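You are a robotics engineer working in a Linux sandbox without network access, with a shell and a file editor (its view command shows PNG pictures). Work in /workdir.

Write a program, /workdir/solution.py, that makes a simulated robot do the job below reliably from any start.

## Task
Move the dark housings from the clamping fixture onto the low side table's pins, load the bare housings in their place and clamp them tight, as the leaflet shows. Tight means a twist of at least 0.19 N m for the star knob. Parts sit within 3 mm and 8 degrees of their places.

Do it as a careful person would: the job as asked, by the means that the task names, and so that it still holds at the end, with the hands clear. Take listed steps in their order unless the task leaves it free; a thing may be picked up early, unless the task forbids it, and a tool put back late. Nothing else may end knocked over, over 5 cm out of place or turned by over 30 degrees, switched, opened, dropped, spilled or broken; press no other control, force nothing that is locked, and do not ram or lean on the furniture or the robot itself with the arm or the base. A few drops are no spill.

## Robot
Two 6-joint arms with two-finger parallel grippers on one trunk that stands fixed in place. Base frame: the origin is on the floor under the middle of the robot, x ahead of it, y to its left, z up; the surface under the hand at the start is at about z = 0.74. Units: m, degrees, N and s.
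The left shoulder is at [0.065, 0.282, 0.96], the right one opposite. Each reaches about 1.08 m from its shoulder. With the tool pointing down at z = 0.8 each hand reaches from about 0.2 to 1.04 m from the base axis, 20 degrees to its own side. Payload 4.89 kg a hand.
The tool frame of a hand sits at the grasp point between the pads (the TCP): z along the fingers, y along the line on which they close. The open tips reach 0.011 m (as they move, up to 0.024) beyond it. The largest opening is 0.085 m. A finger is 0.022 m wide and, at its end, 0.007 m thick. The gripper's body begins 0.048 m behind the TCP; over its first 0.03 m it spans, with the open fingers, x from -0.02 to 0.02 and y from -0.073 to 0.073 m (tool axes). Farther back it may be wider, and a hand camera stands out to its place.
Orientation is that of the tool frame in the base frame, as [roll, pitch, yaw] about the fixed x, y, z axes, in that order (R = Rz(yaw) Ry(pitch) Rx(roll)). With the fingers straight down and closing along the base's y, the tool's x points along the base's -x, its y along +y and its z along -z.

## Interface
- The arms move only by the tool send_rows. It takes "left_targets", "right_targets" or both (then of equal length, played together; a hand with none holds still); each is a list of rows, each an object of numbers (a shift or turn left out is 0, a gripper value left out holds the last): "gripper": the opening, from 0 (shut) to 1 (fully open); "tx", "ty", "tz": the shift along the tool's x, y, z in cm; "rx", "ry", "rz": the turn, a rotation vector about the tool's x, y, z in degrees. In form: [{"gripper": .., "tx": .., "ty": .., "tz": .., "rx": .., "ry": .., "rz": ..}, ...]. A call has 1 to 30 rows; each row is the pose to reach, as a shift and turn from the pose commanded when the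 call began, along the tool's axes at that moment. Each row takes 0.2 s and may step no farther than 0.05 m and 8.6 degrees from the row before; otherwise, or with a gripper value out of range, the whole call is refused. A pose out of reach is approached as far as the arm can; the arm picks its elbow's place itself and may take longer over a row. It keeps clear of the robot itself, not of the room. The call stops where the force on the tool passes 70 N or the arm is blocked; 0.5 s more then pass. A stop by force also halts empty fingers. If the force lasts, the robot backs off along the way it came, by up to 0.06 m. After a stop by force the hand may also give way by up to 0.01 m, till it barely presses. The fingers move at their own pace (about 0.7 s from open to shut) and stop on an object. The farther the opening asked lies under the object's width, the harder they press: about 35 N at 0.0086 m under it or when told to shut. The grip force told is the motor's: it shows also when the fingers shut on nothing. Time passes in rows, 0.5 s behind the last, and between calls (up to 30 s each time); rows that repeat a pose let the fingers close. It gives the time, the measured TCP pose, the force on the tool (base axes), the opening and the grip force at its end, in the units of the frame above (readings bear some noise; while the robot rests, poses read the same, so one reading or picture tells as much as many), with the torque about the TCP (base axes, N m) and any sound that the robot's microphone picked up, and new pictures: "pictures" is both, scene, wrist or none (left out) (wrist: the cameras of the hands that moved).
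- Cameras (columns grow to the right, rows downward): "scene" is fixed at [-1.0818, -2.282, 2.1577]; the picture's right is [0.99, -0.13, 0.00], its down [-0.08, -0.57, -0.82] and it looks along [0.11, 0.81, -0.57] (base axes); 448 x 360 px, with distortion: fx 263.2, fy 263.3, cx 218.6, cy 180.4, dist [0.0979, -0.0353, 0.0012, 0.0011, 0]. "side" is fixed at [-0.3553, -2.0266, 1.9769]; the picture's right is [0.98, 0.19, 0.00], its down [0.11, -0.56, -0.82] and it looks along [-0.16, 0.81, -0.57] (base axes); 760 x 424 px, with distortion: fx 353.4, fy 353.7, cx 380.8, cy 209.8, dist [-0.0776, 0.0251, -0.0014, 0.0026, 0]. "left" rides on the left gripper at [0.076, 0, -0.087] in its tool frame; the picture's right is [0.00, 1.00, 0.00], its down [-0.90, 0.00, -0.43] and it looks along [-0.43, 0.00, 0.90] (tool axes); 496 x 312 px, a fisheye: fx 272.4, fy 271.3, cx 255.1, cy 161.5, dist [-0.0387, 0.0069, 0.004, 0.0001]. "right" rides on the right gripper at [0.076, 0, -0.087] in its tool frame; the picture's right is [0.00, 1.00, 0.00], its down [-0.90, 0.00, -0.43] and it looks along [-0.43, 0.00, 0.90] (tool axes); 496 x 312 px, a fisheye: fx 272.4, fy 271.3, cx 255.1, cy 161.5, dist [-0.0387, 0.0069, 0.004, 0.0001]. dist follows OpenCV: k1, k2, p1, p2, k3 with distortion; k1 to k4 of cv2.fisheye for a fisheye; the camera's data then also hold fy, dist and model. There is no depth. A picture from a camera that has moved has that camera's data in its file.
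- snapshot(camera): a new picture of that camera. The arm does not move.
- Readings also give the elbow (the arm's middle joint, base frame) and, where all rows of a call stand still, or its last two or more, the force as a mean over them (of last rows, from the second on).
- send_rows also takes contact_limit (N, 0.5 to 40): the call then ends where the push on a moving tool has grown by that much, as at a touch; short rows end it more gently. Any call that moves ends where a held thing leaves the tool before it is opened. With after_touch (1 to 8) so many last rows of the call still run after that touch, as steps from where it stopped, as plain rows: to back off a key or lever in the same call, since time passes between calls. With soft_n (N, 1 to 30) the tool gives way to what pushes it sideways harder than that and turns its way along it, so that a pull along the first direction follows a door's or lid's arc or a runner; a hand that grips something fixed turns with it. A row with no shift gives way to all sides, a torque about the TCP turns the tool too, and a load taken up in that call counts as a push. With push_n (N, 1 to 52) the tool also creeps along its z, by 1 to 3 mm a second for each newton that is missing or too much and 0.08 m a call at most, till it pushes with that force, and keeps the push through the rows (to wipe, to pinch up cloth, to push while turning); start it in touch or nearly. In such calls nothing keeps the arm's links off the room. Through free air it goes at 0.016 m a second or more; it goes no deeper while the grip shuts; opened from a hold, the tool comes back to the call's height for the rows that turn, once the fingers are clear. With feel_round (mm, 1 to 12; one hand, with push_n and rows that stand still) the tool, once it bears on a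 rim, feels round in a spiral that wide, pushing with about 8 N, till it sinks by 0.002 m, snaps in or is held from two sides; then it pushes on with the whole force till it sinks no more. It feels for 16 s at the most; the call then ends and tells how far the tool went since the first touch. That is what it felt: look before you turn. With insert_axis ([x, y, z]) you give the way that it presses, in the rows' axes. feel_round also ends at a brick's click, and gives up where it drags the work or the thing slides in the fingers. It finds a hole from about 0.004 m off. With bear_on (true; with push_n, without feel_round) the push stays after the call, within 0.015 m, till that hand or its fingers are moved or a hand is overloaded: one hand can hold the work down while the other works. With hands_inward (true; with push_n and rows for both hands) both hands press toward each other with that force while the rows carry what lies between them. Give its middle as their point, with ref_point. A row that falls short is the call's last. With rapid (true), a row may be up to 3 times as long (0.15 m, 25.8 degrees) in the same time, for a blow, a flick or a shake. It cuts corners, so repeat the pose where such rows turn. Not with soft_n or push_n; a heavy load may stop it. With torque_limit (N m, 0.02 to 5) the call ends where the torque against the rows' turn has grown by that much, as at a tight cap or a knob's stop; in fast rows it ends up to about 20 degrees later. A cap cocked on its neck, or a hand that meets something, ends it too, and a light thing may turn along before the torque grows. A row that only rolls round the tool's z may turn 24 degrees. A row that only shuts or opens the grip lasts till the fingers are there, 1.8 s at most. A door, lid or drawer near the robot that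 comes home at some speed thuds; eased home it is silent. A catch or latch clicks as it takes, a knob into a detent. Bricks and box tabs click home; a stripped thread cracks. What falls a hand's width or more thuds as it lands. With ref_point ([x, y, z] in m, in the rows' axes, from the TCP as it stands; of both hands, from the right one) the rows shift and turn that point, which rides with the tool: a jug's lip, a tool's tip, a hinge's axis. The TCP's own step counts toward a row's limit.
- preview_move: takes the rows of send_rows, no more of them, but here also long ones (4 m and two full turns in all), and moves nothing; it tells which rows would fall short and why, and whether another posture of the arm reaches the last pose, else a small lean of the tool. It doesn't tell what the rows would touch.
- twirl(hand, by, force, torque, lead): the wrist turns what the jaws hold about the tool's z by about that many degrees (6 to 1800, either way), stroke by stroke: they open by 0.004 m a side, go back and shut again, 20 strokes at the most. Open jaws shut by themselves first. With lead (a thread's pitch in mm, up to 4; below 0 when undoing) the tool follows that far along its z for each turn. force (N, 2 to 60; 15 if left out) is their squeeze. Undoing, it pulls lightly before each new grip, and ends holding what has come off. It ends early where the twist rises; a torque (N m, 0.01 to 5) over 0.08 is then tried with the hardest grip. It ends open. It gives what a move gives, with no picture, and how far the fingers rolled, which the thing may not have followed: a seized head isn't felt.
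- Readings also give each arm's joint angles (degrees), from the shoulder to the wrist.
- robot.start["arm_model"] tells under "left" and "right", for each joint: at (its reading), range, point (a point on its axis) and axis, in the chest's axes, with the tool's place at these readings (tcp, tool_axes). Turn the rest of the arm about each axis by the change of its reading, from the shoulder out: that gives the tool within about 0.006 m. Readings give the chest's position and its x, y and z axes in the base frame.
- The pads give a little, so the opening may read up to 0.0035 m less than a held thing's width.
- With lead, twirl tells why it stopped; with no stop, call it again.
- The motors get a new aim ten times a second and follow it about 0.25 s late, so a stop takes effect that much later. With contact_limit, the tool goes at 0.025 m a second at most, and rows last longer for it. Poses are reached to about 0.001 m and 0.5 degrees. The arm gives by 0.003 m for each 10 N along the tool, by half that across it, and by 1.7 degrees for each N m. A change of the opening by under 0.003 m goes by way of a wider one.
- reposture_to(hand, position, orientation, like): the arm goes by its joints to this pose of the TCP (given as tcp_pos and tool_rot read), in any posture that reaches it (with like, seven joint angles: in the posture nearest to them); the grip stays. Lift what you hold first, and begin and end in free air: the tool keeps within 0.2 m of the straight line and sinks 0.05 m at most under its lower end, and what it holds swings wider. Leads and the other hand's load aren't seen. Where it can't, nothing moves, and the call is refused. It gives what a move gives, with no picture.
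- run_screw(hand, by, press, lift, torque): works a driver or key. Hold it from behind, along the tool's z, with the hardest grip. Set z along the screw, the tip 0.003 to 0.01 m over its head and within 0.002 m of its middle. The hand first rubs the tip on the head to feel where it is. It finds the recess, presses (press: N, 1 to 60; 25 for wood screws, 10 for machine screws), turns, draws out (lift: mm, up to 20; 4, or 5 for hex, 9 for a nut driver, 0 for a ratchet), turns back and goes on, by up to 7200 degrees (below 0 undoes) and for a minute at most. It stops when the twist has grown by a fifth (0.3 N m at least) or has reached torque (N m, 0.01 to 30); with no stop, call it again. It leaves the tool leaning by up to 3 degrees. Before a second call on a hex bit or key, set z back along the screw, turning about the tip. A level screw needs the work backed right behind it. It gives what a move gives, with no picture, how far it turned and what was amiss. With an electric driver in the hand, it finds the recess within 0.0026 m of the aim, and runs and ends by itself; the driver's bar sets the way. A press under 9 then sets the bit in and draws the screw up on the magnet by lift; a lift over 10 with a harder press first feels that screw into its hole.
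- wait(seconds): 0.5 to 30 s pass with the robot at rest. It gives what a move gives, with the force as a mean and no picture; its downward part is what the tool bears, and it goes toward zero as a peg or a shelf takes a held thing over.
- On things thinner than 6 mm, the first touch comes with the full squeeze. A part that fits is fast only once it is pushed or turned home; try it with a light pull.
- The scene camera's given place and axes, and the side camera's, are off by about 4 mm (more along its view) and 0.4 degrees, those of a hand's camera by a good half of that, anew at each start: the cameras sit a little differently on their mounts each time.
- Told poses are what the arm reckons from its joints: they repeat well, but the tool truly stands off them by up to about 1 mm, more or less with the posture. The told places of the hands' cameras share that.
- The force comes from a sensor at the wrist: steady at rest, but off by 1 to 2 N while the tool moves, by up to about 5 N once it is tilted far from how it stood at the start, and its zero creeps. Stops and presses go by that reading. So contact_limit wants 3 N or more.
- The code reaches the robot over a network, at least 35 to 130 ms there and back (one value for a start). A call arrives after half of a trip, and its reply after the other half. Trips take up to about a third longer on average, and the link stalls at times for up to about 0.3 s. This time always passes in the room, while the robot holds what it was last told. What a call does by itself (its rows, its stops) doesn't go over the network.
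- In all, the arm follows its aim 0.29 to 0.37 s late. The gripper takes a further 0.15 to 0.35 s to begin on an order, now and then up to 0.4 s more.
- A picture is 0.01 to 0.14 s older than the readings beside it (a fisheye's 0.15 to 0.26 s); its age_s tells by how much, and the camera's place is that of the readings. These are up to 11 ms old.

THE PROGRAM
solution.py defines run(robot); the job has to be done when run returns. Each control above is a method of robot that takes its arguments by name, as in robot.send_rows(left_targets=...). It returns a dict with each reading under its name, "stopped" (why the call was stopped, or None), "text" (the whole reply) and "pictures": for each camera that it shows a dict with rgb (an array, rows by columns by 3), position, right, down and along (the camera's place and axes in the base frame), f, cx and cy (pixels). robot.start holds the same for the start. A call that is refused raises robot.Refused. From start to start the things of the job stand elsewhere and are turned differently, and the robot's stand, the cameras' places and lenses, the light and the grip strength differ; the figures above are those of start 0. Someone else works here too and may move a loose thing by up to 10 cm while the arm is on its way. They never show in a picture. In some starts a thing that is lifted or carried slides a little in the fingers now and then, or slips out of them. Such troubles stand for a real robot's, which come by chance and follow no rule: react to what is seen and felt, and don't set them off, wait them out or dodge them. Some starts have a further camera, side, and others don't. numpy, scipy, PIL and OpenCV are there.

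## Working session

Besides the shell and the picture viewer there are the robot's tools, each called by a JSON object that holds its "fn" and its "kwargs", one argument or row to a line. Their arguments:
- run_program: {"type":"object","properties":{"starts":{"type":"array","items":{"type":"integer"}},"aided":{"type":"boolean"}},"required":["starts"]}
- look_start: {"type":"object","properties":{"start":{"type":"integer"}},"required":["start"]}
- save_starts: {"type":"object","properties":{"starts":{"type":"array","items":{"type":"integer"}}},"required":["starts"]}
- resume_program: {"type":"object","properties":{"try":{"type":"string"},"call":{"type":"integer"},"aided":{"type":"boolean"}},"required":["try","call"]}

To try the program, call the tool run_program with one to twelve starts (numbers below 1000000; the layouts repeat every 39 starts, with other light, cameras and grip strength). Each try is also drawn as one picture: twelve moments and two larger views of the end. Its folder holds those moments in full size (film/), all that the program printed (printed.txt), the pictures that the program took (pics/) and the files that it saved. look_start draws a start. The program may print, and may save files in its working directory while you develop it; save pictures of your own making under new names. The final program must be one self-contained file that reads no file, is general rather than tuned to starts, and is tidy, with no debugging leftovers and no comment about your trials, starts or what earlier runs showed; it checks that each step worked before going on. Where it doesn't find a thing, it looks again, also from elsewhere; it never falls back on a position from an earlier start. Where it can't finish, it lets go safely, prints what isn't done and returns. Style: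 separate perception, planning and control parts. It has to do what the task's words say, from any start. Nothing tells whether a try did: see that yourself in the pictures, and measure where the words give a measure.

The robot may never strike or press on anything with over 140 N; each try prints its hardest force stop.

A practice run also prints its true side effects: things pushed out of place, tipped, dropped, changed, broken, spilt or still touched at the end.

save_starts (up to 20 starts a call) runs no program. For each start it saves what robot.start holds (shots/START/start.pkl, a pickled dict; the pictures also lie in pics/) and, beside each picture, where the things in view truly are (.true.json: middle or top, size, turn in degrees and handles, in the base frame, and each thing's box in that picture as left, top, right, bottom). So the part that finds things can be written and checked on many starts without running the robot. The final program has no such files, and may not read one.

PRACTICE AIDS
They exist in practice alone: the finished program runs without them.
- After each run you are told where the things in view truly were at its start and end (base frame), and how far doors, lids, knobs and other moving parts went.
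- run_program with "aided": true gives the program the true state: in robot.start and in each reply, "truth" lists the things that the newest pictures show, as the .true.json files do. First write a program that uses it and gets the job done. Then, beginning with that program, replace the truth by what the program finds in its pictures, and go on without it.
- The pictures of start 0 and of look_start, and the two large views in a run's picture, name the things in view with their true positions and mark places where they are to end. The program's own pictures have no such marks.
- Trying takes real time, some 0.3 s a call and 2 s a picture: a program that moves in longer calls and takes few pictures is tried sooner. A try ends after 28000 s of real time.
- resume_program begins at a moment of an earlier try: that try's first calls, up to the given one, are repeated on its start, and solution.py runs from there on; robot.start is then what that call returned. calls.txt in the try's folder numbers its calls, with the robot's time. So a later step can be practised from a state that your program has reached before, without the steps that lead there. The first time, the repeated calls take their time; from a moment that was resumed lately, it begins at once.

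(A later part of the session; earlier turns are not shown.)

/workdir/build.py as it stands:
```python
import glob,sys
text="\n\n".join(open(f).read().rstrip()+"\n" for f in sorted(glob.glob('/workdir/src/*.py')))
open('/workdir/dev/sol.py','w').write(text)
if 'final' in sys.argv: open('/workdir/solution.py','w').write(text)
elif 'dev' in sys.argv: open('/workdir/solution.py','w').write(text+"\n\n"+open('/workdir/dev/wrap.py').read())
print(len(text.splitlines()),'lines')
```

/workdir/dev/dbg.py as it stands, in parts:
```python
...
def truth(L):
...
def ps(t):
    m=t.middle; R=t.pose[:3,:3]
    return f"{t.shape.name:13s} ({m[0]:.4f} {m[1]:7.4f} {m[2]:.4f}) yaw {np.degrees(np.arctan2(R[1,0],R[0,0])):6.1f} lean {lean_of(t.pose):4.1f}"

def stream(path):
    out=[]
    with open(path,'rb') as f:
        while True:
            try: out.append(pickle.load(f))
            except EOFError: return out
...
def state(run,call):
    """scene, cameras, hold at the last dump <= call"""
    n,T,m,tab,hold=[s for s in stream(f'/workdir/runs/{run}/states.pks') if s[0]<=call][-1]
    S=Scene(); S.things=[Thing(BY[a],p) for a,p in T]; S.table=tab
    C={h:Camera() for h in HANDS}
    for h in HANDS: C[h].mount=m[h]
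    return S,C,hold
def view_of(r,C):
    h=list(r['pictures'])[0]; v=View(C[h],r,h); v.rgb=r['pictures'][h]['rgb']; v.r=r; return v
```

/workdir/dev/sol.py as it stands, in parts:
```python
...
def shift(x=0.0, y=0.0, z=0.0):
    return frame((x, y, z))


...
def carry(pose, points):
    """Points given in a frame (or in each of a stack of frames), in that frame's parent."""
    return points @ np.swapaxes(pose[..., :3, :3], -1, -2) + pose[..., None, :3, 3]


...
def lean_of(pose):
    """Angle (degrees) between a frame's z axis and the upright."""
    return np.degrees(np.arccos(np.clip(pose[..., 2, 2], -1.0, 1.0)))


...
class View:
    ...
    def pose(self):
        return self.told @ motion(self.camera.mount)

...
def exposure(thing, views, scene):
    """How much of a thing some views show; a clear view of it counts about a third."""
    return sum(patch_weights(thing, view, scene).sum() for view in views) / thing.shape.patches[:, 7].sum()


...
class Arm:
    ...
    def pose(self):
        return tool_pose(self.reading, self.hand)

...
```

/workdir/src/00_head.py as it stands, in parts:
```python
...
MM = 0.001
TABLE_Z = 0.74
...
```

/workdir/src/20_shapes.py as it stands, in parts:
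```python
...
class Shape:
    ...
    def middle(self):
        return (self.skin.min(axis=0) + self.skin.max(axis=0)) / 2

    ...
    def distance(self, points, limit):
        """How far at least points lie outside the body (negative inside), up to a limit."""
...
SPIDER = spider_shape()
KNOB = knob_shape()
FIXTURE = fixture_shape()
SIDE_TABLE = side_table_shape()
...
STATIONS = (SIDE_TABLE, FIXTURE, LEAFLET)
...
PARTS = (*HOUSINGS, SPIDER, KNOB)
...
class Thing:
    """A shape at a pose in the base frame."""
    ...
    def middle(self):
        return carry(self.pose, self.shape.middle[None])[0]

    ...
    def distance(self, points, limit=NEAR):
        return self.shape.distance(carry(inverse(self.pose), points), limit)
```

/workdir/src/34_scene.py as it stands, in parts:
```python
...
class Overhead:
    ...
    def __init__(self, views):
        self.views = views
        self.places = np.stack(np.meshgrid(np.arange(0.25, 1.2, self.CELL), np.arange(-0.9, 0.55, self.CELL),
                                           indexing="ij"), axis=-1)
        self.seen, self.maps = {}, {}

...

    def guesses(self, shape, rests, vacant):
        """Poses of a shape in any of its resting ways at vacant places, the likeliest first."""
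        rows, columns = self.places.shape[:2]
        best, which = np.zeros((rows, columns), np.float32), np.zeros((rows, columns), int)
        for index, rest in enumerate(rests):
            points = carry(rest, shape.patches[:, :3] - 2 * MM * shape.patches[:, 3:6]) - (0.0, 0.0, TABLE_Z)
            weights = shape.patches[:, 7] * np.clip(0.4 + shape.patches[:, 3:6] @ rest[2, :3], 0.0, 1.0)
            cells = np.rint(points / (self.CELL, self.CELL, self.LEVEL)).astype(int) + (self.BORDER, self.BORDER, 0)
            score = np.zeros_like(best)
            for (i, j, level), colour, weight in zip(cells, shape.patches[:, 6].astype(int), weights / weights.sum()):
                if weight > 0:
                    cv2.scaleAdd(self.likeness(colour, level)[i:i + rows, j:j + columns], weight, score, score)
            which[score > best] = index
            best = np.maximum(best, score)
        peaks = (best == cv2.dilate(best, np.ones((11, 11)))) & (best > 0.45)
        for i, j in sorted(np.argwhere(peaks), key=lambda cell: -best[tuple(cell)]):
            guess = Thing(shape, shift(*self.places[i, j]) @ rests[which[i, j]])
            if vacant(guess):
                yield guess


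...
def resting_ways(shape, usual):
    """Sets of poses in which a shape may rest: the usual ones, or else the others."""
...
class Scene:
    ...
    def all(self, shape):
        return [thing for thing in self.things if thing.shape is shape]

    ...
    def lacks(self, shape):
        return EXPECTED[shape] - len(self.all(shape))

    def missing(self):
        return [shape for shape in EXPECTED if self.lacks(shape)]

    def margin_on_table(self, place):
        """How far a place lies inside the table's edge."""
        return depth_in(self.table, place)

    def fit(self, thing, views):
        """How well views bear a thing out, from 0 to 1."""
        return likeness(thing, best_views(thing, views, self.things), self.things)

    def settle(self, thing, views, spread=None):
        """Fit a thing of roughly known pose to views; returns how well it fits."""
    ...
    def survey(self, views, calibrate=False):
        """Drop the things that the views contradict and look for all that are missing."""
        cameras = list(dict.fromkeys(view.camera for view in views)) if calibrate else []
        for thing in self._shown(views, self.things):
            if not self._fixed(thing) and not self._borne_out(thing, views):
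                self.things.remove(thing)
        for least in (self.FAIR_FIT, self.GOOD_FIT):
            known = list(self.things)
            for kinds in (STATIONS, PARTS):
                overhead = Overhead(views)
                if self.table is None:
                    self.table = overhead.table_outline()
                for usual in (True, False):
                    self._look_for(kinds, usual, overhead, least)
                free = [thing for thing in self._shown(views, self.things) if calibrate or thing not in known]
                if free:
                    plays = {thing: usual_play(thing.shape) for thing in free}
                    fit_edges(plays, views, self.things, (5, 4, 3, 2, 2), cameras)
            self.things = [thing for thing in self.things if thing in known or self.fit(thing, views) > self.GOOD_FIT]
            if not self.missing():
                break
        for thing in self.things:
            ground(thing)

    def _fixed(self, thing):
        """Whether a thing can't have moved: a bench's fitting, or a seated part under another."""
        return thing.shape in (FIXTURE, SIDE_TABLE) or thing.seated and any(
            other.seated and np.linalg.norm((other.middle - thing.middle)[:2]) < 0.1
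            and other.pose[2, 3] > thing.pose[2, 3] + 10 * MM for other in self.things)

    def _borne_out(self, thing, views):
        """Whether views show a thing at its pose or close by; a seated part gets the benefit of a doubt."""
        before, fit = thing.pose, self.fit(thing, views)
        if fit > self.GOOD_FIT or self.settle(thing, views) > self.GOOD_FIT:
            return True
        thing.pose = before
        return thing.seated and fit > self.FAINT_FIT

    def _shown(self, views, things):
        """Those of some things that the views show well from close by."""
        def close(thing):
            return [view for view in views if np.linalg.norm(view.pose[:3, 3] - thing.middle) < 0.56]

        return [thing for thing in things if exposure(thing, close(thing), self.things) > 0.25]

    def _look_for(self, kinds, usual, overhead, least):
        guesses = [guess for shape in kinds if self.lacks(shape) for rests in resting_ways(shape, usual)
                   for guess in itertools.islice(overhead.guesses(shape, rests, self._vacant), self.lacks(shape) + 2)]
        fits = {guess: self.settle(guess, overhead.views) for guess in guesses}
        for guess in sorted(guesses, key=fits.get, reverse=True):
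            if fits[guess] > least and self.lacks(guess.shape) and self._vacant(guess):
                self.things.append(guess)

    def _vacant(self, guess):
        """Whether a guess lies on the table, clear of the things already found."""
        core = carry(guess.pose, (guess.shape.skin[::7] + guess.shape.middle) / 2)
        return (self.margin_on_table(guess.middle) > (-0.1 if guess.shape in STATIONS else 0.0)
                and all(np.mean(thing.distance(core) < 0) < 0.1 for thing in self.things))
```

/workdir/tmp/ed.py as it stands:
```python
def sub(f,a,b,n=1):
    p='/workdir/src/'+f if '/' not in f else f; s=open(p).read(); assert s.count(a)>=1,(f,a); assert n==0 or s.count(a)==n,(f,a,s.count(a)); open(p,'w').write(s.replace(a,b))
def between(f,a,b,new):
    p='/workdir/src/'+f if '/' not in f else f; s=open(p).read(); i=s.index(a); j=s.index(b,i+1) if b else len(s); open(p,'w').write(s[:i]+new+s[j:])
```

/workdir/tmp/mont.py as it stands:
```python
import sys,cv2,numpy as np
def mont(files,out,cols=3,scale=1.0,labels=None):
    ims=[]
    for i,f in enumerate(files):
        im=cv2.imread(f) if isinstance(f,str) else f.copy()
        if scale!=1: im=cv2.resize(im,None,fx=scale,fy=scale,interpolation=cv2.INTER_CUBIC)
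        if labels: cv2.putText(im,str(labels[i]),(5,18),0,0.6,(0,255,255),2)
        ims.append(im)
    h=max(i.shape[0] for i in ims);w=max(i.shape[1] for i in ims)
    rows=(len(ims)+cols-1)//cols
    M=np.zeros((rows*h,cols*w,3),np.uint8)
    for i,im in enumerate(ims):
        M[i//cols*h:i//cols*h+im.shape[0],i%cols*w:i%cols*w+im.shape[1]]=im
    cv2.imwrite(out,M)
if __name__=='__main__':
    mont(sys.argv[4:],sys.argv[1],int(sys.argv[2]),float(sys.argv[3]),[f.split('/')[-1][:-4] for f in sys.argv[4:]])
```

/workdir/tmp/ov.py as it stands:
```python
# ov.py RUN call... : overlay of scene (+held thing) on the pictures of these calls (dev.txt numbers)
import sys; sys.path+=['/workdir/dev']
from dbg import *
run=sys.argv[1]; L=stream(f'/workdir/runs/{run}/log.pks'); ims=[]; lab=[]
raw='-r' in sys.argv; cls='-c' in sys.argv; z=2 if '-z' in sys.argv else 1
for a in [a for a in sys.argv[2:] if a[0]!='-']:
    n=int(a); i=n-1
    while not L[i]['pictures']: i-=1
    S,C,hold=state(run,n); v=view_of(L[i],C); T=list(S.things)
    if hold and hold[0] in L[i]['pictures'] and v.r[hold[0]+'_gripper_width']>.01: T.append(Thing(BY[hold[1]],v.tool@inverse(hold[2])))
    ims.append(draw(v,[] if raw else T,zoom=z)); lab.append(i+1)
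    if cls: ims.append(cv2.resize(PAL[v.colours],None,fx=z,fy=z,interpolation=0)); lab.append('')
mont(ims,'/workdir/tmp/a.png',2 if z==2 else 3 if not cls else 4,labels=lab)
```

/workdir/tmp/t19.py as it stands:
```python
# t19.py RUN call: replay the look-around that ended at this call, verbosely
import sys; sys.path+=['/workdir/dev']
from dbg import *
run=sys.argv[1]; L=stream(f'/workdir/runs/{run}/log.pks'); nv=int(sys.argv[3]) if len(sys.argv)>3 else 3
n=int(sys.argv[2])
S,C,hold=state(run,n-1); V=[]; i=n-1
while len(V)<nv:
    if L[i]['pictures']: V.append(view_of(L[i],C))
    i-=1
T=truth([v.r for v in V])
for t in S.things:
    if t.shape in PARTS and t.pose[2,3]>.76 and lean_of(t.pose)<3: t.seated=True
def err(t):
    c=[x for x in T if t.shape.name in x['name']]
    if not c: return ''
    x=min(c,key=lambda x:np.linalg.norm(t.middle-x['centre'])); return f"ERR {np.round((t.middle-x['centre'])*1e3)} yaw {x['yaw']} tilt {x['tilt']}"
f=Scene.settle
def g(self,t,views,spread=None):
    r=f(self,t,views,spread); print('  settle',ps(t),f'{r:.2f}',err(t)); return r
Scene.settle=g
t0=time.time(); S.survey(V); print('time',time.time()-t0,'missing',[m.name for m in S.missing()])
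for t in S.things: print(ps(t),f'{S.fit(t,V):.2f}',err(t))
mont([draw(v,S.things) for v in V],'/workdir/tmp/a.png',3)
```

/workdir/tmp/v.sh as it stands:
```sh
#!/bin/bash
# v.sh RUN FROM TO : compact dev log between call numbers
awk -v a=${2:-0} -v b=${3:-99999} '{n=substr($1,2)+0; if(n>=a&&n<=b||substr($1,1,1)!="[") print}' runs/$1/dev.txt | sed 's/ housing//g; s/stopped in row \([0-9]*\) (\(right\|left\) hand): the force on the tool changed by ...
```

View /workdir/tmp/a.png

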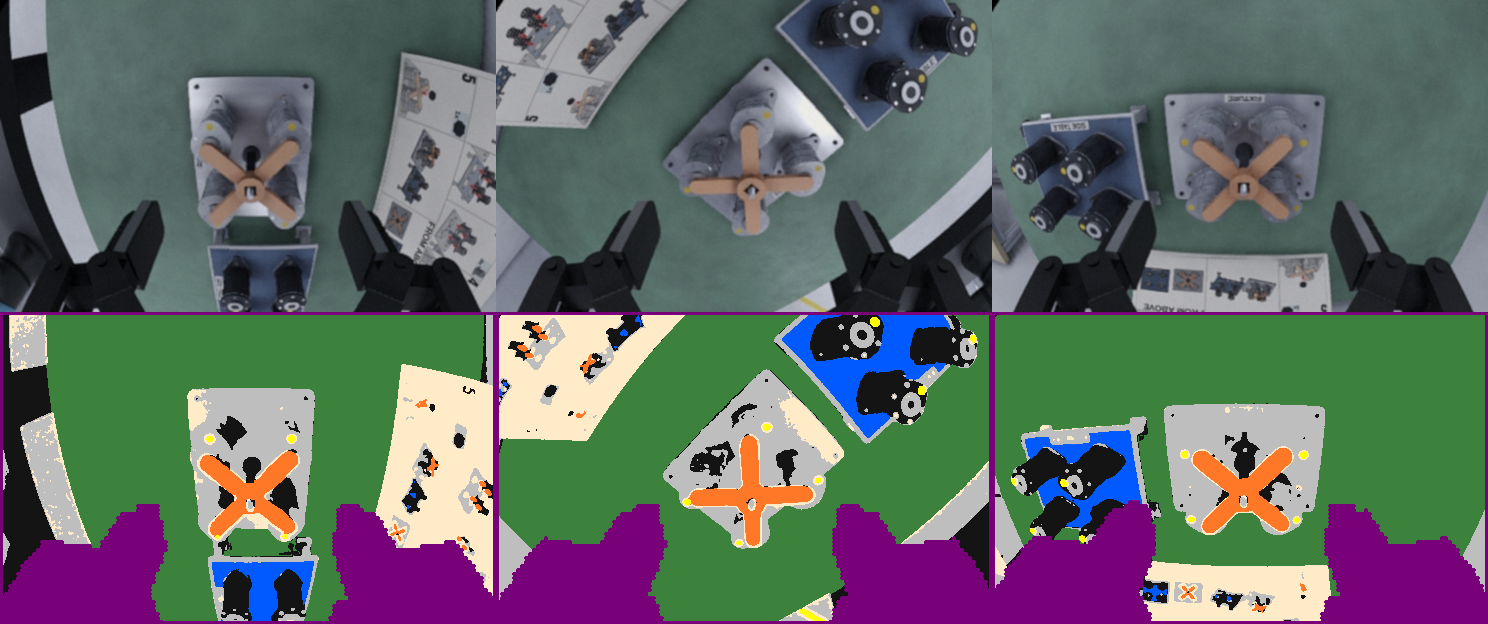

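```bash
cd /workdir; python3 - <<'E'
import sys; sys.path+=['/workdir/tmp']
from ed import *
sub('34_scene.py','''        core = carry(guess.pose, (guess.shape.skin[::7] + guess.shape.middle) / 2)''','''        core = carry(guess.pose, 0.75 * guess.shape.skin[::7] + 0.25 * guess.shape.middle)''')
sub('34_scene.py','''        for thing in self._shown(views, self.things):
            if not self._fixed(thing) and not self._borne_out(thing, views):
                self.things.remove(thing)
''','''        for thing in [thing for thing in self._shown(views, self.things) if not self._fixed(thing)]:
            if not self._borne_out(thing, views):
                self.things.remove(thing)
''')
between('34_scene.py','    def _fixed(self','    def _borne_out','''    def _fixed(self, thing):
        """Whether a thing isn't to be doubted: a bench's fitting, or a seated part that another may cover."""
        covers = [other for other in self.things if np.linalg.norm((other.middle - thing.middle)[:2]) < 0.1
                  and other.middle[2] > thing.middle[2] + 10 * MM and other.shape in PARTS]
        return thing.shape in (FIXTURE, SIDE_TABLE) or thing.seated and bool(covers or self.missing())

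''')
E
python3 build.py; python3 tmp/t19.py 019_start2003 410 | tail -16; for r in 2014 2005; do bash tmp/v.sh 019_start$r 110 215 | grep -v "grip\|stop r" | cut -c1-150 | tail -12; done;  bash tmp/v.sh 019_start2012 420 700 | grep -v "grip\|stop r" | cut -c1-150 | head -22; bash tmp/v.sh 019_start2013 390 630 | grep -v " grip\|stop r" | cut -c1-150 | head -32
```

```text
1831 lines
  settle spider        (0.6754 -0.1495 0.8595) yaw    2.6 lean  0.5 0.65 ERR [ 0.  1. -1.] yaw -87.0 tilt 0
  settle spider        (0.6752 -0.1495 0.8595) yaw    2.4 lean  0.6 0.65 ERR [ 0.  1. -0.] yaw -87.0 tilt 0
  settle spider        (0.6754 -0.1495 0.8595) yaw    2.6 lean  0.5 0.65 ERR [ 0.  1. -1.] yaw -87.0 tilt 0
time 1.3378362655639648 missing ['spider']
side table    (0.6954 -0.4342 0.7820) yaw    0.0 lean  0.0 0.50 
leaflet       (1.0191 -0.1788 0.8720) yaw   -0.9 lean  0.0 0.47 ERR [ 2.  0. -1.] yaw -91.0 tilt 0
fixture       (0.6748 -0.1493 0.8120) yaw   -0.2 lean  0.0 0.59 
star knob     (0.6225 -0.5991 0.7500) yaw   12.2 lean  0.0 0.28 ERR [0. 1. 0.] yaw 162.0 tilt 0
dark housing  (0.7440 -0.3742 0.8513) yaw  -90.1 lean  0.9 0.37 ERR [1. 1. 0.] yaw -90.0 tilt 0
dark housing  (0.7436 -0.4925 0.8517) yaw  -90.2 lean  1.0 0.53 ERR [1. 0. 1.] yaw -90.0 tilt 0
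dark housing  (0.6478 -0.3745 0.8517) yaw  -90.3 lean  0.9 0.39 ERR [1. 1. 1.] yaw -90.0 tilt 0
dark housing  (0.6476 -0.4920 0.8519) yaw  -89.8 lean  0.7 0.46 ERR [1. 1. 1.] yaw -90.0 tilt 0
bare housing  (0.7257 -0.0977 0.8085) yaw   89.4 lean  0.3 0.11 ERR [1. 0. 0.] yaw 90.0 tilt 0
bare housing  (0.6263 -0.2025 0.8082) yaw  -89.8 lean  0.2 0.10 ERR [ 1. -0.  0.] yaw -90.0 tilt 0
bare housing  (0.7257 -0.2017 0.8083) yaw  -89.8 lean  0.1 0.09 ERR [1. 0. 0.] yaw -90.0 tilt 0
bare housing  (0.6254 -0.0972 0.8081) yaw   89.7 lean  0.5 0.11 ERR [0. 1. 0.] yaw 90.0 tilt 0
[131 306s] LOOKED [ 0.76 -0.35] missing []
[131 306s] RECOVER
[141 337s] LOOKED [ 0.75 -0.37] missing []
[141 337s] RECOVER
[151 365s] LOOKED [ 0.75 -0.37] missing []
[151 365s] RECOVER
[161 393s] LOOKED [ 0.75 -0.37] missing []
[161 393s] RECOVER
[171 422s] LOOKED [ 0.75 -0.37] missing []
[171 422s] RECOVER
[181 450s] LOOKED [ 0.75 -0.37] missing []
[182 456s] END
[166 424s] seated; station [ 0.5938 -0.3825]
[171 432s] confirm dark (0.5456 -0.4433 0.8515) yaw -90.5 lean 0.9 fit 0.60 ERR [-1.4 -0.3 0.5] dyaw -0.5 lean 0.9/0
[171 432s] PICK right star knob (0.7457 -0.3400 0.7500) yaw 52.1 lean 0.0 yaw150.0 tilt0.0 at[ 0. -0. 26.] sp22
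[177 450s] confirm star knob (0.7458 -0.3401 0.7500) yaw 52.4 lean 0.0 fit 0.46 ERR [-0.2 -0.1 0. ] dyaw 0.4 lean 0.0/0
[179 454s] confirm star knob (0.7459 -0.3401 0.7500) yaw 52.4 lean 0.0 fit 0.39 ERR [-0.1 -0.1 0. ] dyaw 0.4 lean 0.0/0
[191 481s] DROPPED star knob from [ 0.828 -0.5 0.903]
[191 481s] !! place dropped
[191 481s] RECOVER
[201 504s] LOOKED [ 0.83 -0.5 ] missing []
[201 504s] RECOVER
[211 533s] LOOKED [ 0.65 -0.32] missing []
[211 533s] RECOVER
[424 900s] DROPPED star knob from [ 0.743 -0.337 0.963]
[424 900s] !! place dropped
[424 900s] RECOVER
[436 926s] LOOKED [ 0.74 -0.34] missing ['star knob']
[468 1004s] LOOKED [ 0.5 -0.65] missing ['star knob']
[477 1027s] LOOKED [ 0.5 -0.25] missing []
[477 1027s] SURVEY missing []
[477 1027s] PICK right star knob (0.6873 -0.8458 0.8610) yaw 40.5 lean 3.8 yaw-150.0 tilt0.0 at[ 0. 0. 26.] sp22
[481 1038s] !! _confirm the star knob isn't where it was expected
[481 1038s] confirm star knob (0.6873 -0.8457 0.8609) yaw 40.5 lean 3.8 fit 0.00 ERR [ 5.3 -400.7 103.9] dyaw 28.5 lean 3.8/90
[481 1038s] RECOVER
[493 1067s] LOOKED [ 0.69 -0.85] missing ['star knob']
[526 1145s] LOOKED [ 0.5 -0.65] missing ['star knob']
[535 1169s] LOOKED [ 0.5 -0.25] missing []
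[535 1169s] SURVEY missing []
[535 1169s] RECOVER
[545 1198s] LOOKED [ 0.67 -0.45] missing ['star knob']
[577 1274s] LOOKED [ 0.5 -0.65] missing ['star knob']
[586 1298s] LOOKED [ 0.5 -0.25] missing ['star knob']
[596 1328s] LOOKED [0.5 0.15] missing []
[596 1328s] SURVEY missing []
[596 1328s] PICK right star knob (0.5609 -0.2500 0.8793) yaw 0.6 lean 1.4 yaw-150.0 tilt0.0 at[ 0. 0. 26.] sp22
[395 860s] DROPPED spider from [ 0.586 -0.242 0.937]
[395 860s] !! place dropped
[395 860s] RECOVER
[407 887s] LOOKED [ 0.59 -0.24] missing []
[407 887s] PICK left spider (0.7204 -0.1735 0.7610) yaw 10.7 lean 1.8 yaw180.0 tilt0.0 at[ 0. -0. 23.5] sp22
[413 903s] confirm spider (0.7198 -0.1726 0.7627) yaw 10.8 lean 2.3 fit 0.53 ERR [-0.2 -0.6 11.7] dyaw -0.2 lean 2.3/178
[415 906s] confirm spider (0.7199 -0.1727 0.7632) yaw 10.8 lean 2.2 fit 0.55 ERR [-0.1 -0.7 12.2] dyaw -0.2 lean 2.2/178
[423 923s] SEAT [ 0.5757 -0.2515 0.85 ] station [ 0.5757 -0.2515]
[429 935s] seated; station [ 0.5742 -0.2501]
[432 940s] confirm spider (0.5743 -0.2503 0.8610) yaw 0.1 lean 0.2 fit 0.53 ERR [-0.7 -0.3 12. ] dyaw 0.1 lean 0.2/180
[432 940s] PICK right star knob (0.6264 -0.7309 0.7500) yaw 49.8 lean 0.0 yaw30.0 tilt0.0 at[-0. -0. 26.] sp22
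[438 956s] confirm star knob (0.6263 -0.7304 0.7500) yaw 49.3 lean 0.0 fit 0.56 ERR [ 0.3 -0.4 0. ] dyaw -0.7 lean 0.0/0
[440 960s] confirm star knob (0.6263 -0.7306 0.7500) yaw 49.1 lean 0.0 fit 0.54 ERR [ 0.3 -0.6 0. ] dyaw -0.9 lean 0.0/0
[452 986s] DROPPED star knob from [ 0.596 -0.288 0.964]
[452 986s] !! place dropped
[452 986s] RECOVER
[464 1013s] LOOKED [ 0.6 -0.29] missing ['star knob']
[498 1094s] LOOKED [ 0.5 -0.65] missing ['star knob']
[508 1119s] LOOKED [ 0.5 -0.25] missing ['star knob']
[519 1149s] LOOKED [0.5 0.15] missing ['star knob']
[531 1178s] LOOKED [ 0.8 -0.65] missing ['star knob']
[540 1202s] LOOKED [ 0.8 -0.25] missing ['star knob']
[552 1232s] LOOKED [0.8 0.15] missing ['star knob']
[552 1232s] SURVEY missing ['star knob']
[552 1232s] !! advance no star knob is in sight
[552 1232s] RECOVER
[564 1263s] LOOKED [ 0.6 -0.29] missing ['star knob']
[597 1342s] LOOKED [ 0.5 -0.65] missing ['star knob']
[607 1367s] LOOKED [ 0.5 -0.25] missing ['star knob']
[617 1396s] LOOKED [0.5 0.15] missing []
[617 1396s] SURVEY missing []
[617 1396s] PICK right star knob (0.5716 -0.3340 0.8807) yaw 30.7 lean 0.5 yaw-150.0 tilt0.0 at[ 0. 0. 26.] sp22
```

```bash
cd /workdir; cat > tmp/t21.py <<'E'
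# t21.py RUN call : scene vs truth at a call
import sys; sys.path+=['/workdir/dev']
from dbg import *
run=sys.argv[1]; L=stream(f'/workdir/runs/{run}/log.pks'); n=int(sys.argv[2])
S,C,hold=state(run,n); T=truth([r for r in L[max(0,n-12):n] if r['pictures']])
for t in S.things:
    c=[x for x in T if t.shape.name in x['name']]
    x=min(c,key=lambda x:np.linalg.norm(t.middle-x['centre'])) if c else None
    print(ps(t),x and f"ERR {np.round((t.middle-x['centre'])*1e3)} yaw {x['yaw']} tilt {x['tilt']}")
print(S.table.round(2).tolist())
E
python3 tmp/t21.py 019_start2014 141 | grep -v "lean  0.[0-9] ERR\|None"; bash tmp/v.sh 019_start2014 100 125 | cut -c1-140; python3 tmp/ov.py 019_start2014 135 138 141; cp tmp/a.png tmp/b1.png;  python3 tmp/t21.py 019_start2005 211 | grep -v "lean  0.[0-9] ERR\|None"; bash tmp/v.sh 019_start2005 90 125 | cut -c1-140 | head; python3 tmp/ov.py 019_start2005 205 208 211; cp tmp/a.png tmp/b2.png; python3 tmp/ov.py 019_start2012 539 542 545;cp tmp/a.png tmp/b3.png; python3 tmp/ov.py 019_start2013 458 461 464 -r;  python3 -c "
import cv2,numpy as np
cv2.imwrite('/workdir/tmp/a.png',np.vstack([cv2.imread('/workdir/tmp/%s.png'%n) for n in ('b1','b2','b3','a')]))"
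```

```text
dark housing  (0.7456 -0.3693 0.7693) yaw -165.2 lean 89.1 ERR [  3.   6. -82.] yaw -90.0 tilt 0
[[0.3, 0.47], [0.3, -0.78], [0.38, -0.78], [0.89, -0.79], [1.06, -0.78], [1.11, -0.76], [1.12, -0.68], [1.13, -0.52], [1.13, -0.49], [1.12, 0.36], [1.12, 0.45], [1.11, 0.48], [0.79, 0.49], [0.79, 0.49], [0.33, 0.48]]
[102 235s] confirm dark (0.6479 -0.4945 0.8521) yaw -90.5 lean 0.6 fit 0.55 ERR [ 0.9 -1.5 1.1] dyaw -0.5 lean 0.6/0
[102 235s] PICK right dark (0.8254 -0.3329 0.7820) yaw -92.1 lean 0.0 yaw150.0 tilt15.0 at[-4.5 1.4 84.6] sp22
[106 250s] confirm dark (0.8249 -0.3327 0.7820) yaw -90.9 lean 0.0 fit 0.71 ERR [-0.1 -0.7 0. ] dyaw 0.1 lean 0.0/0
[108 254s] confirm dark (0.8247 -0.3328 0.7820) yaw -90.7 lean 0.0 fit 0.69 ERR [-0.3 -0.8 0. ] dyaw 0.3 lean 0.0/0
[114 268s] grip yaw150.4 tilt15.7 at[-4.4 1.4 85.3] sp22 w 52.8 edge 0.65 ERR [ 0.2 -0.4 0.3] dyaw -0.3 lean 0.7/0
[119 277s] DROPPED dark from [ 0.762 -0.35 1.01 ]
[119 277s] !! place dropped
[119 277s] RECOVER
dark housing  (0.6534 -0.3230 0.7699) yaw -168.2 lean 94.2 ERR [ 10.   2. -81.] yaw -90.0 tilt 0
[[0.25, 0.48], [0.25, -0.73], [0.91, -0.73], [1.02, -0.73], [1.02, -0.71], [1.03, 0.2], [1.03, 0.29], [1.02, 0.52], [1.02, 0.53], [1.01, 0.54], [0.38, 0.54], [0.31, 0.53]]
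[94 227s] DROPPED dark from [ 0.507 -0.404 0.93 ]
[94 227s] !! place dropped
[94 227s] RECOVER
[104 251s] LOOKED [ 0.51 -0.4 ] missing ['dark']
```

View /workdir/tmp/a.png

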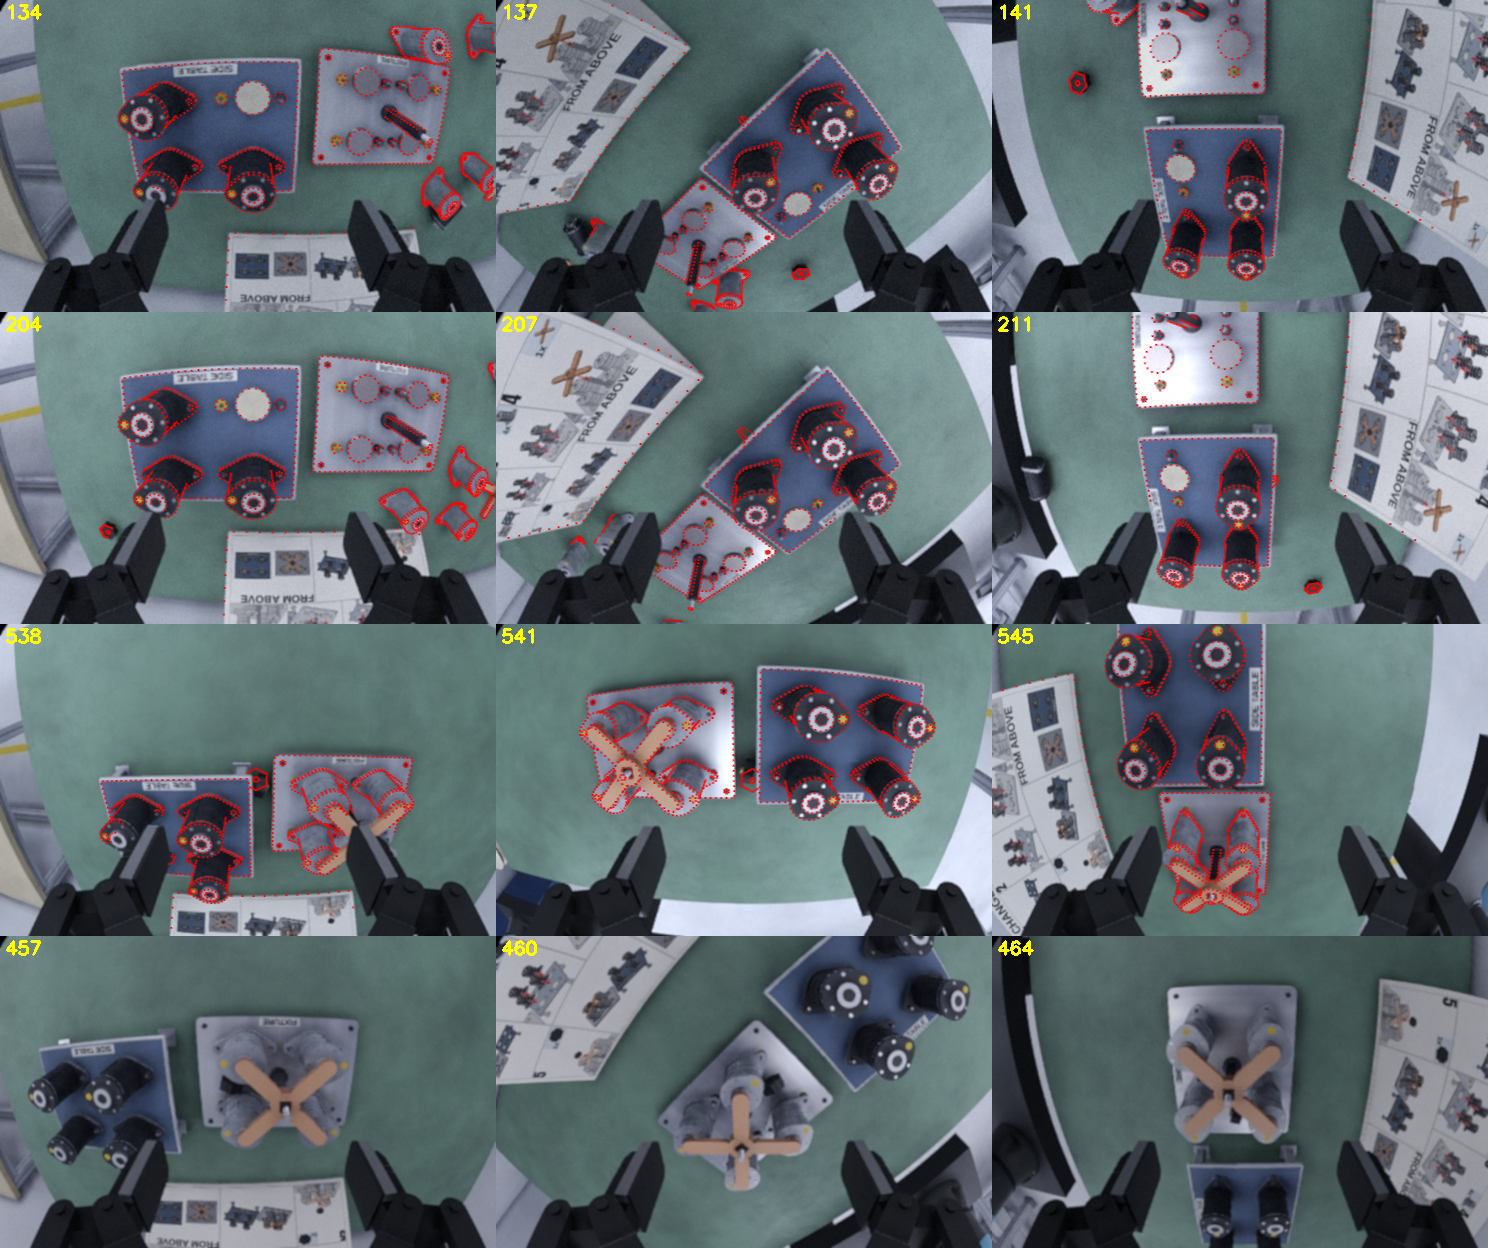

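```bash
cd /workdir; cat > tmp/t22.py <<'E'
import sys; sys.path+=['/workdir/dev']
from dbg import *
fx=Thing(FIXTURE,np.eye(4))
for sh,z in ((SPIDER,.110),(SPIDER,.1095),(KNOB,.138),(KNOB,.130)):
  for k in (.5,.75,.85):
    g=Thing(sh,shift(z=z)); core=carry(g.pose,k*sh.skin[::7]+(1-k)*sh.middle); print(sh.name,k,len(core),np.mean(fx.distance(core)<0).round(2),np.mean(fx.distance(core)<-.002).round(2))
E
python3 tmp/t22.py; cat tmp/t4.py; grep -h "star knob" runs/019_*/dev.txt | grep "lean [0-9.]*/1[0-9][0-9]\|lean [0-9.]*/[0-9][0-9]" | head
```

```text
spider 0.5 38 0.11 0.11
spider 0.75 38 0.11 0.0
spider 0.85 38 0.11 0.0
spider 0.5 38 0.11 0.11
spider 0.75 38 0.11 0.0
spider 0.85 38 0.11 0.0
star knob 0.5 48 0.0 0.0
star knob 0.75 48 0.0 0.0
star knob 0.85 48 0.0 0.0
star knob 0.5 48 0.0 0.0
star knob 0.75 48 0.0 0.0
star knob 0.85 48 0.0 0.0
import sys; sys.path+=['/workdir/dev']
from dbg import *
import glob
NM={'small dark housing':DARK_HOUSING,'small bare housing':BARE_HOUSING,'clamp spider':SPIDER,'star knob':KNOB,'leaflet':LEAFLET}
verbose='-v' in sys.argv
for s in [a for a in sys.argv[1:] if a[0]!='-']:
    V,c,L=load(glob.glob(f'/workdir/runs/01[23]_start{s}/log.pkl')[0])
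    S=Scene(); S.log=[]; t=time.time(); S.survey(V,True); t=time.time()-t
    out=[]; B=[]
    for x in truth(L):
        sh=NM.get(x['name']); 
        if sh is None: continue
        cand=S.all(sh)
        if not cand: out.append(f"MISS {x['name']} {x['centre']}"); continue
        b=min(cand,key=lambda q:np.linalg.norm(q.middle-x['centre'])); d=np.linalg.norm(b.middle-x['centre'])*1e3
        if d>12: out.append(f"MISS {x['name']} {x['centre']} tilt {x['tilt']}"); continue
        R=b.pose[:3,:3]; m=360/sh.symmetry; dy=(np.degrees(np.arctan2(R[1,0],R[0,0]))-x['yaw']-(30 if sh is KNOB else 90 if sh is LEAFLET else 0)+m/2)%m-m/2
        f=S.fit(b,V); B.append(b.middle-x['centre'])
        if d>3.6 or abs(dy)>3 or abs(lean_of(b.pose)-x['tilt'])>2.5 or f<.33: out.append(f"{sh.name} d={d:.1f} dyaw={dy:.0f} lean={lean_of(b.pose):.0f}/{x['tilt']} fit={f:.2f}")
    rej=[f for g,f,ok,vac in S.log if not ok and vac]; acc=[f for g,f,ok,vac in S.log if ok]
    print(s,f'{t:.1f}s n={len(S.things)} final min {min((round(float(S.fit(q,V)),2),q.shape.name) for q in S.things)} bias {np.round(np.mean(B,0)*1e3,1)}','; '.join(out),[m.name for m in S.missing()])
    if verbose:
        for g,f,ok,vac in S.log: print('  ',ps(g),f'sweep {g.sweep:.2f} col {g.cf:.2f} edge {g.ef:.2f} fit {f:.2f}',ok,vac)
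    pickle.dump(([(t.shape.name,t.pose) for t in S.things],{h:c[h].mount for h in c},S.table),open(f'/workdir/tmp/scene{s}.pkl','wb'))
[481 1038s]   confirm star knob (0.6873 -0.8457 0.8609) yaw 40.5 lean 3.8 fit 0.00 ERR [   5.3 -400.7  103.9] dyaw 28.5 lean 3.8/90
[602 1345s]   confirm star knob (0.5605 -0.2505 0.8793) yaw 0.9 lean 1.4 fit 0.00 ERR [-121.5  194.5  122.3] dyaw -11.1 lean 1.4/90
[840 1943s]   confirm star knob (0.6897 -0.8548 0.8575) yaw 26.0 lean 5.6 fit 0.00 ERR [   7.7 -409.8  100.5] dyaw 14.0 lean 5.6/90
[623 1412s]   confirm star knob (0.5764 -0.3355 0.8807) yaw 30.8 lean 0.3 fit 0.02 ERR [ -3.6 -14.5 109.7] dyaw -16.2 lean 0.3/90
```

```bash
cd /workdir; python3 - <<'E'
import sys; sys.path+=['/workdir/tmp']
from ed import *
between('34_scene.py','    def _look_for(self',None,'''    def _look_for(self, kinds, usual, overhead, least):
        def possible(guess):
            return self._can_rest(guess) and exposure(guess, overhead.views, self.things) > 0.2

        guesses = [guess for shape in kinds if self.lacks(shape) for rests in resting_ways(shape, usual)
                   for guess in itertools.islice(filter(possible, overhead.guesses(shape, rests)), self.lacks(shape) + 2)]
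        fits = {guess: self.settle(guess, overhead.views) for guess in guesses}
        for guess in sorted(guesses, key=fits.get, reverse=True):
            if fits[guess] > least and self.lacks(guess.shape) and possible(guess):
                self.things.append(guess)

    def _can_rest(self, guess):
        """Whether a guess lies over the table, on it or on one of the things, and inside none of them."""
        skin = carry(guess.pose, guess.shape.skin[::3])
        core = 0.75 * skin + 0.25 * guess.middle
        return (self.margin_on_table(guess.middle) > (-0.1 if guess.shape in STATIONS else 0.0)
                and min([skin[:, 2].min() - TABLE_Z] + [thing.distance(skin).min() for thing in self.things]) < 10 * MM
                and all(np.mean(thing.distance(core) < -2 * MM) < 0.1 for thing in self.things))
''')
sub('34_scene.py','''    def guesses(self, shape, rests, vacant):
        """Poses of a shape in any of its resting ways at vacant places, the likeliest first."""''','''    def guesses(self, shape, rests):
        """Things of a shape, in any of its resting ways, where the colours suggest them; the likeliest first."""''')
sub('34_scene.py','''            guess = Thing(shape, shift(*self.places[i, j]) @ rests[which[i, j]])
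            if vacant(guess):
                yield guess
''','''            yield Thing(shape, shift(*self.places[i, j]) @ rests[which[i, j]])
''')
sub('34_scene.py','np.arange(0.25, 1.2, self.CELL)','np.arange(0.15, 1.2, self.CELL)')
E
python3 build.py
cat > tmp/t23.py <<'E'
# t23.py RUN... : replay the first look-around (and following survey) after each drop
import sys,re,glob,os; sys.path+=['/workdir/dev']
from dbg import *
for run in [os.path.basename(p) for a in sys.argv[1:] for p in sorted(glob.glob('/workdir/runs/'+a))]:
  L=stream(f'/workdir/runs/{run}/log.pks'); D=open(f'/workdir/runs/{run}/dev.txt').read().splitlines(); ev=None
  for line in D:
    m=re.match(r'\[(\d+) ',line)
    if not m: continue
    n=int(m[1])
    if 'DROPPED' in line or ('!!' in line and 'left the tool' in line): ev=n
    if ev and 'LOOKED' in line:
        S,C,hold=state(run,ev); 
        V=[view_of(r,C) for r in L[ev:n] if r['pictures']][-3:]; T=truth([v.r for v in V])
        if not hold: print(run,ev,'no hold'); ev=None; continue
        for t in S.things:
            if t.shape in PARTS and t.pose[2,3]>.76 and lean_of(t.pose)<3: t.seated=True
        old=list(S.things); t0=time.time(); S.survey(V); out=[]
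        for t in S.things:
            if t in old: continue
            c=[x for x in T if t.shape.name in x['name']]; x=min(c,key=lambda x:np.linalg.norm(t.middle-x['centre'])) if c else None
            R=t.pose[:3,:3]; mm=360/t.shape.symmetry
            out.append(f"{t.shape.name} fit {S.fit(t,V):.2f} ex {exposure(t,V,S.things):.2f} "+(f"d {np.linalg.norm(t.middle-x['centre'])*1e3:.0f} dyaw {(np.degrees(np.arctan2(R[1,0],R[0,0]))-x['yaw']-(30 if t.shape is KNOB else 0)+mm/2)%mm-mm/2:.0f} lean {lean_of(t.pose):.0f}/{x['tilt']}" if x else 'PHANTOM'))
        un=[(x['name'],x['centre'],x['tilt']) for x in T if x['name']!='leaflet' and any(s.name in x['name'] for s in PARTS) and not any(np.linalg.norm(t.middle-x['centre'])<.015 for t in S.things)]
        print(run[9:],ev,n,f'{time.time()-t0:.0f}s',hold[1],'->',out,'missing',[m.name for m in S.missing()],un or ''); ev=None
E
export OMP_NUM_THREADS=1 OPENBLAS_NUM_THREADS=1; (python3 tmp/t23.py '019_start200[2-7]' > tmp/o1 2>&1 & python3 tmp/t23.py '019_start200[89]' '019_start201*' 015_start4 016_start1059 >tmp/o2 2>&1; wait); cat tmp/o1 tmp/o2 | cut -c1-260
```

```text
1834 lines
2002 203 215 5s bare housing -> ['bare housing fit 0.43 ex 0.59 d 2 dyaw 1 lean 92/91'] missing [] 
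2002 322 334 0s spider -> ['spider fit 0.76 ex 2.74 d 1 dyaw -0 lean 0/0'] missing [] 
2003 113 123 4s dark housing -> ['dark housing fit 0.17 ex 0.55 d 19 dyaw -174 lean 86/91'] missing [] [('small dark housing', [0.413, -0.377, 0.766], 91)]
2003 224 235 6s bare housing -> ['bare housing fit 0.34 ex 0.68 d 2 dyaw 1 lean 92/91'] missing [] 
2003 397 410 1s spider -> ['spider fit 0.65 ex 2.57 d 1 dyaw -0 lean 1/0'] missing [] 
2004 167 179 5s dark housing -> [] missing ['dark housing'] [('small dark housing', [0.507, -0.955, 0.026], 91)]
2005 94 104 5s dark housing -> [] missing ['dark housing'] [('small dark housing', [0.209, -0.35, 0.766], 91)]
2005 191 201 0s star knob -> ['star knob fit 0.77 ex 1.78 d 2 dyaw -0 lean 0/0'] missing [] [('small dark housing', [0.209, -0.35, 0.766], 91)]
2006 67 79 5s dark housing -> ['dark housing fit 0.28 ex 0.55 d 3 dyaw 180 lean 93/91'] missing [] 
2006 650 662 0s spider -> ['spider fit 0.76 ex 2.76 d 1 dyaw -0 lean 6/6'] missing [] 
2006 704 716 0s star knob -> ['star knob fit 0.68 ex 1.80 d 1 dyaw -1 lean 0/0'] missing [] 
2007 123 134 3s dark housing -> ['dark housing fit 0.58 ex 0.31 d 1 dyaw -1 lean 92/91'] missing [] 
2007 151 165 3s dark housing -> ['star knob fit 0.58 ex 1.53 d 1 dyaw -1 lean 0/0', 'dark housing fit 0.32 ex 0.58 d 2 dyaw -179 lean 88/91'] missing [] 
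2008 186 196 3s bare housing -> ['bare housing fit 0.23 ex 0.33 d 5 dyaw 175 lean 90/91'] missing [] 
2009 260 273 1s bare housing -> ['bare housing fit 0.57 ex 0.92 d 1 dyaw 0 lean 10/10'] missing [] 
2009 323 335 0s spider -> ['spider fit 0.71 ex 2.68 d 2 dyaw 1 lean 6/7'] missing [] 
2010 200 210 5s bare housing -> ['bare housing fit 0.41 ex 0.54 d 2 dyaw -0 lean 91/91'] missing [] 
2010 364 376 0s spider -> ['spider fit 0.82 ex 2.74 d 2 dyaw 0 lean 0/0'] missing [] 
2010 419 432 3s star knob -> [] missing ['star knob'] [('star knob', [0.582, -0.256, 0.869], 0)]
2012 197 209 1s dark housing -> ['dark housing fit 0.55 ex 0.98 d 2 dyaw 1 lean 0/0'] missing [] 
2012 369 381 0s spider -> ['spider fit 0.75 ex 2.75 d 1 dyaw 0 lean 0/0'] missing [] 
2012 424 436 1s star knob -> [] missing ['star knob'] [('star knob', [0.682, -0.445, 0.757], 90)]
2013 118 130 4s dark housing -> ['dark housing fit 0.46 ex 0.71 d 2 dyaw -1 lean 89/91'] missing [] 
2013 395 407 0s spider -> ['spider fit 0.54 ex 2.45 d 10 dyaw -0 lean 2/178'] missing [] 
2013 452 464 1s star knob -> ['star knob fit 0.30 ex 0.26 d 145 dyaw -27 lean 0/90'] missing [] [('star knob', [0.58, -0.321, 0.771], 90)]
2014 119 131 5s dark housing -> [] missing ['dark housing'] [('small dark housing', [0.883, 0.056, 0.766], 91)]
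4 429 441 0s spider -> ['spider fit 0.79 ex 2.68 d 1 dyaw -0 lean 0/0'] missing [] 
016_start1059 236 no hold
016_start1059 266 no hold
```

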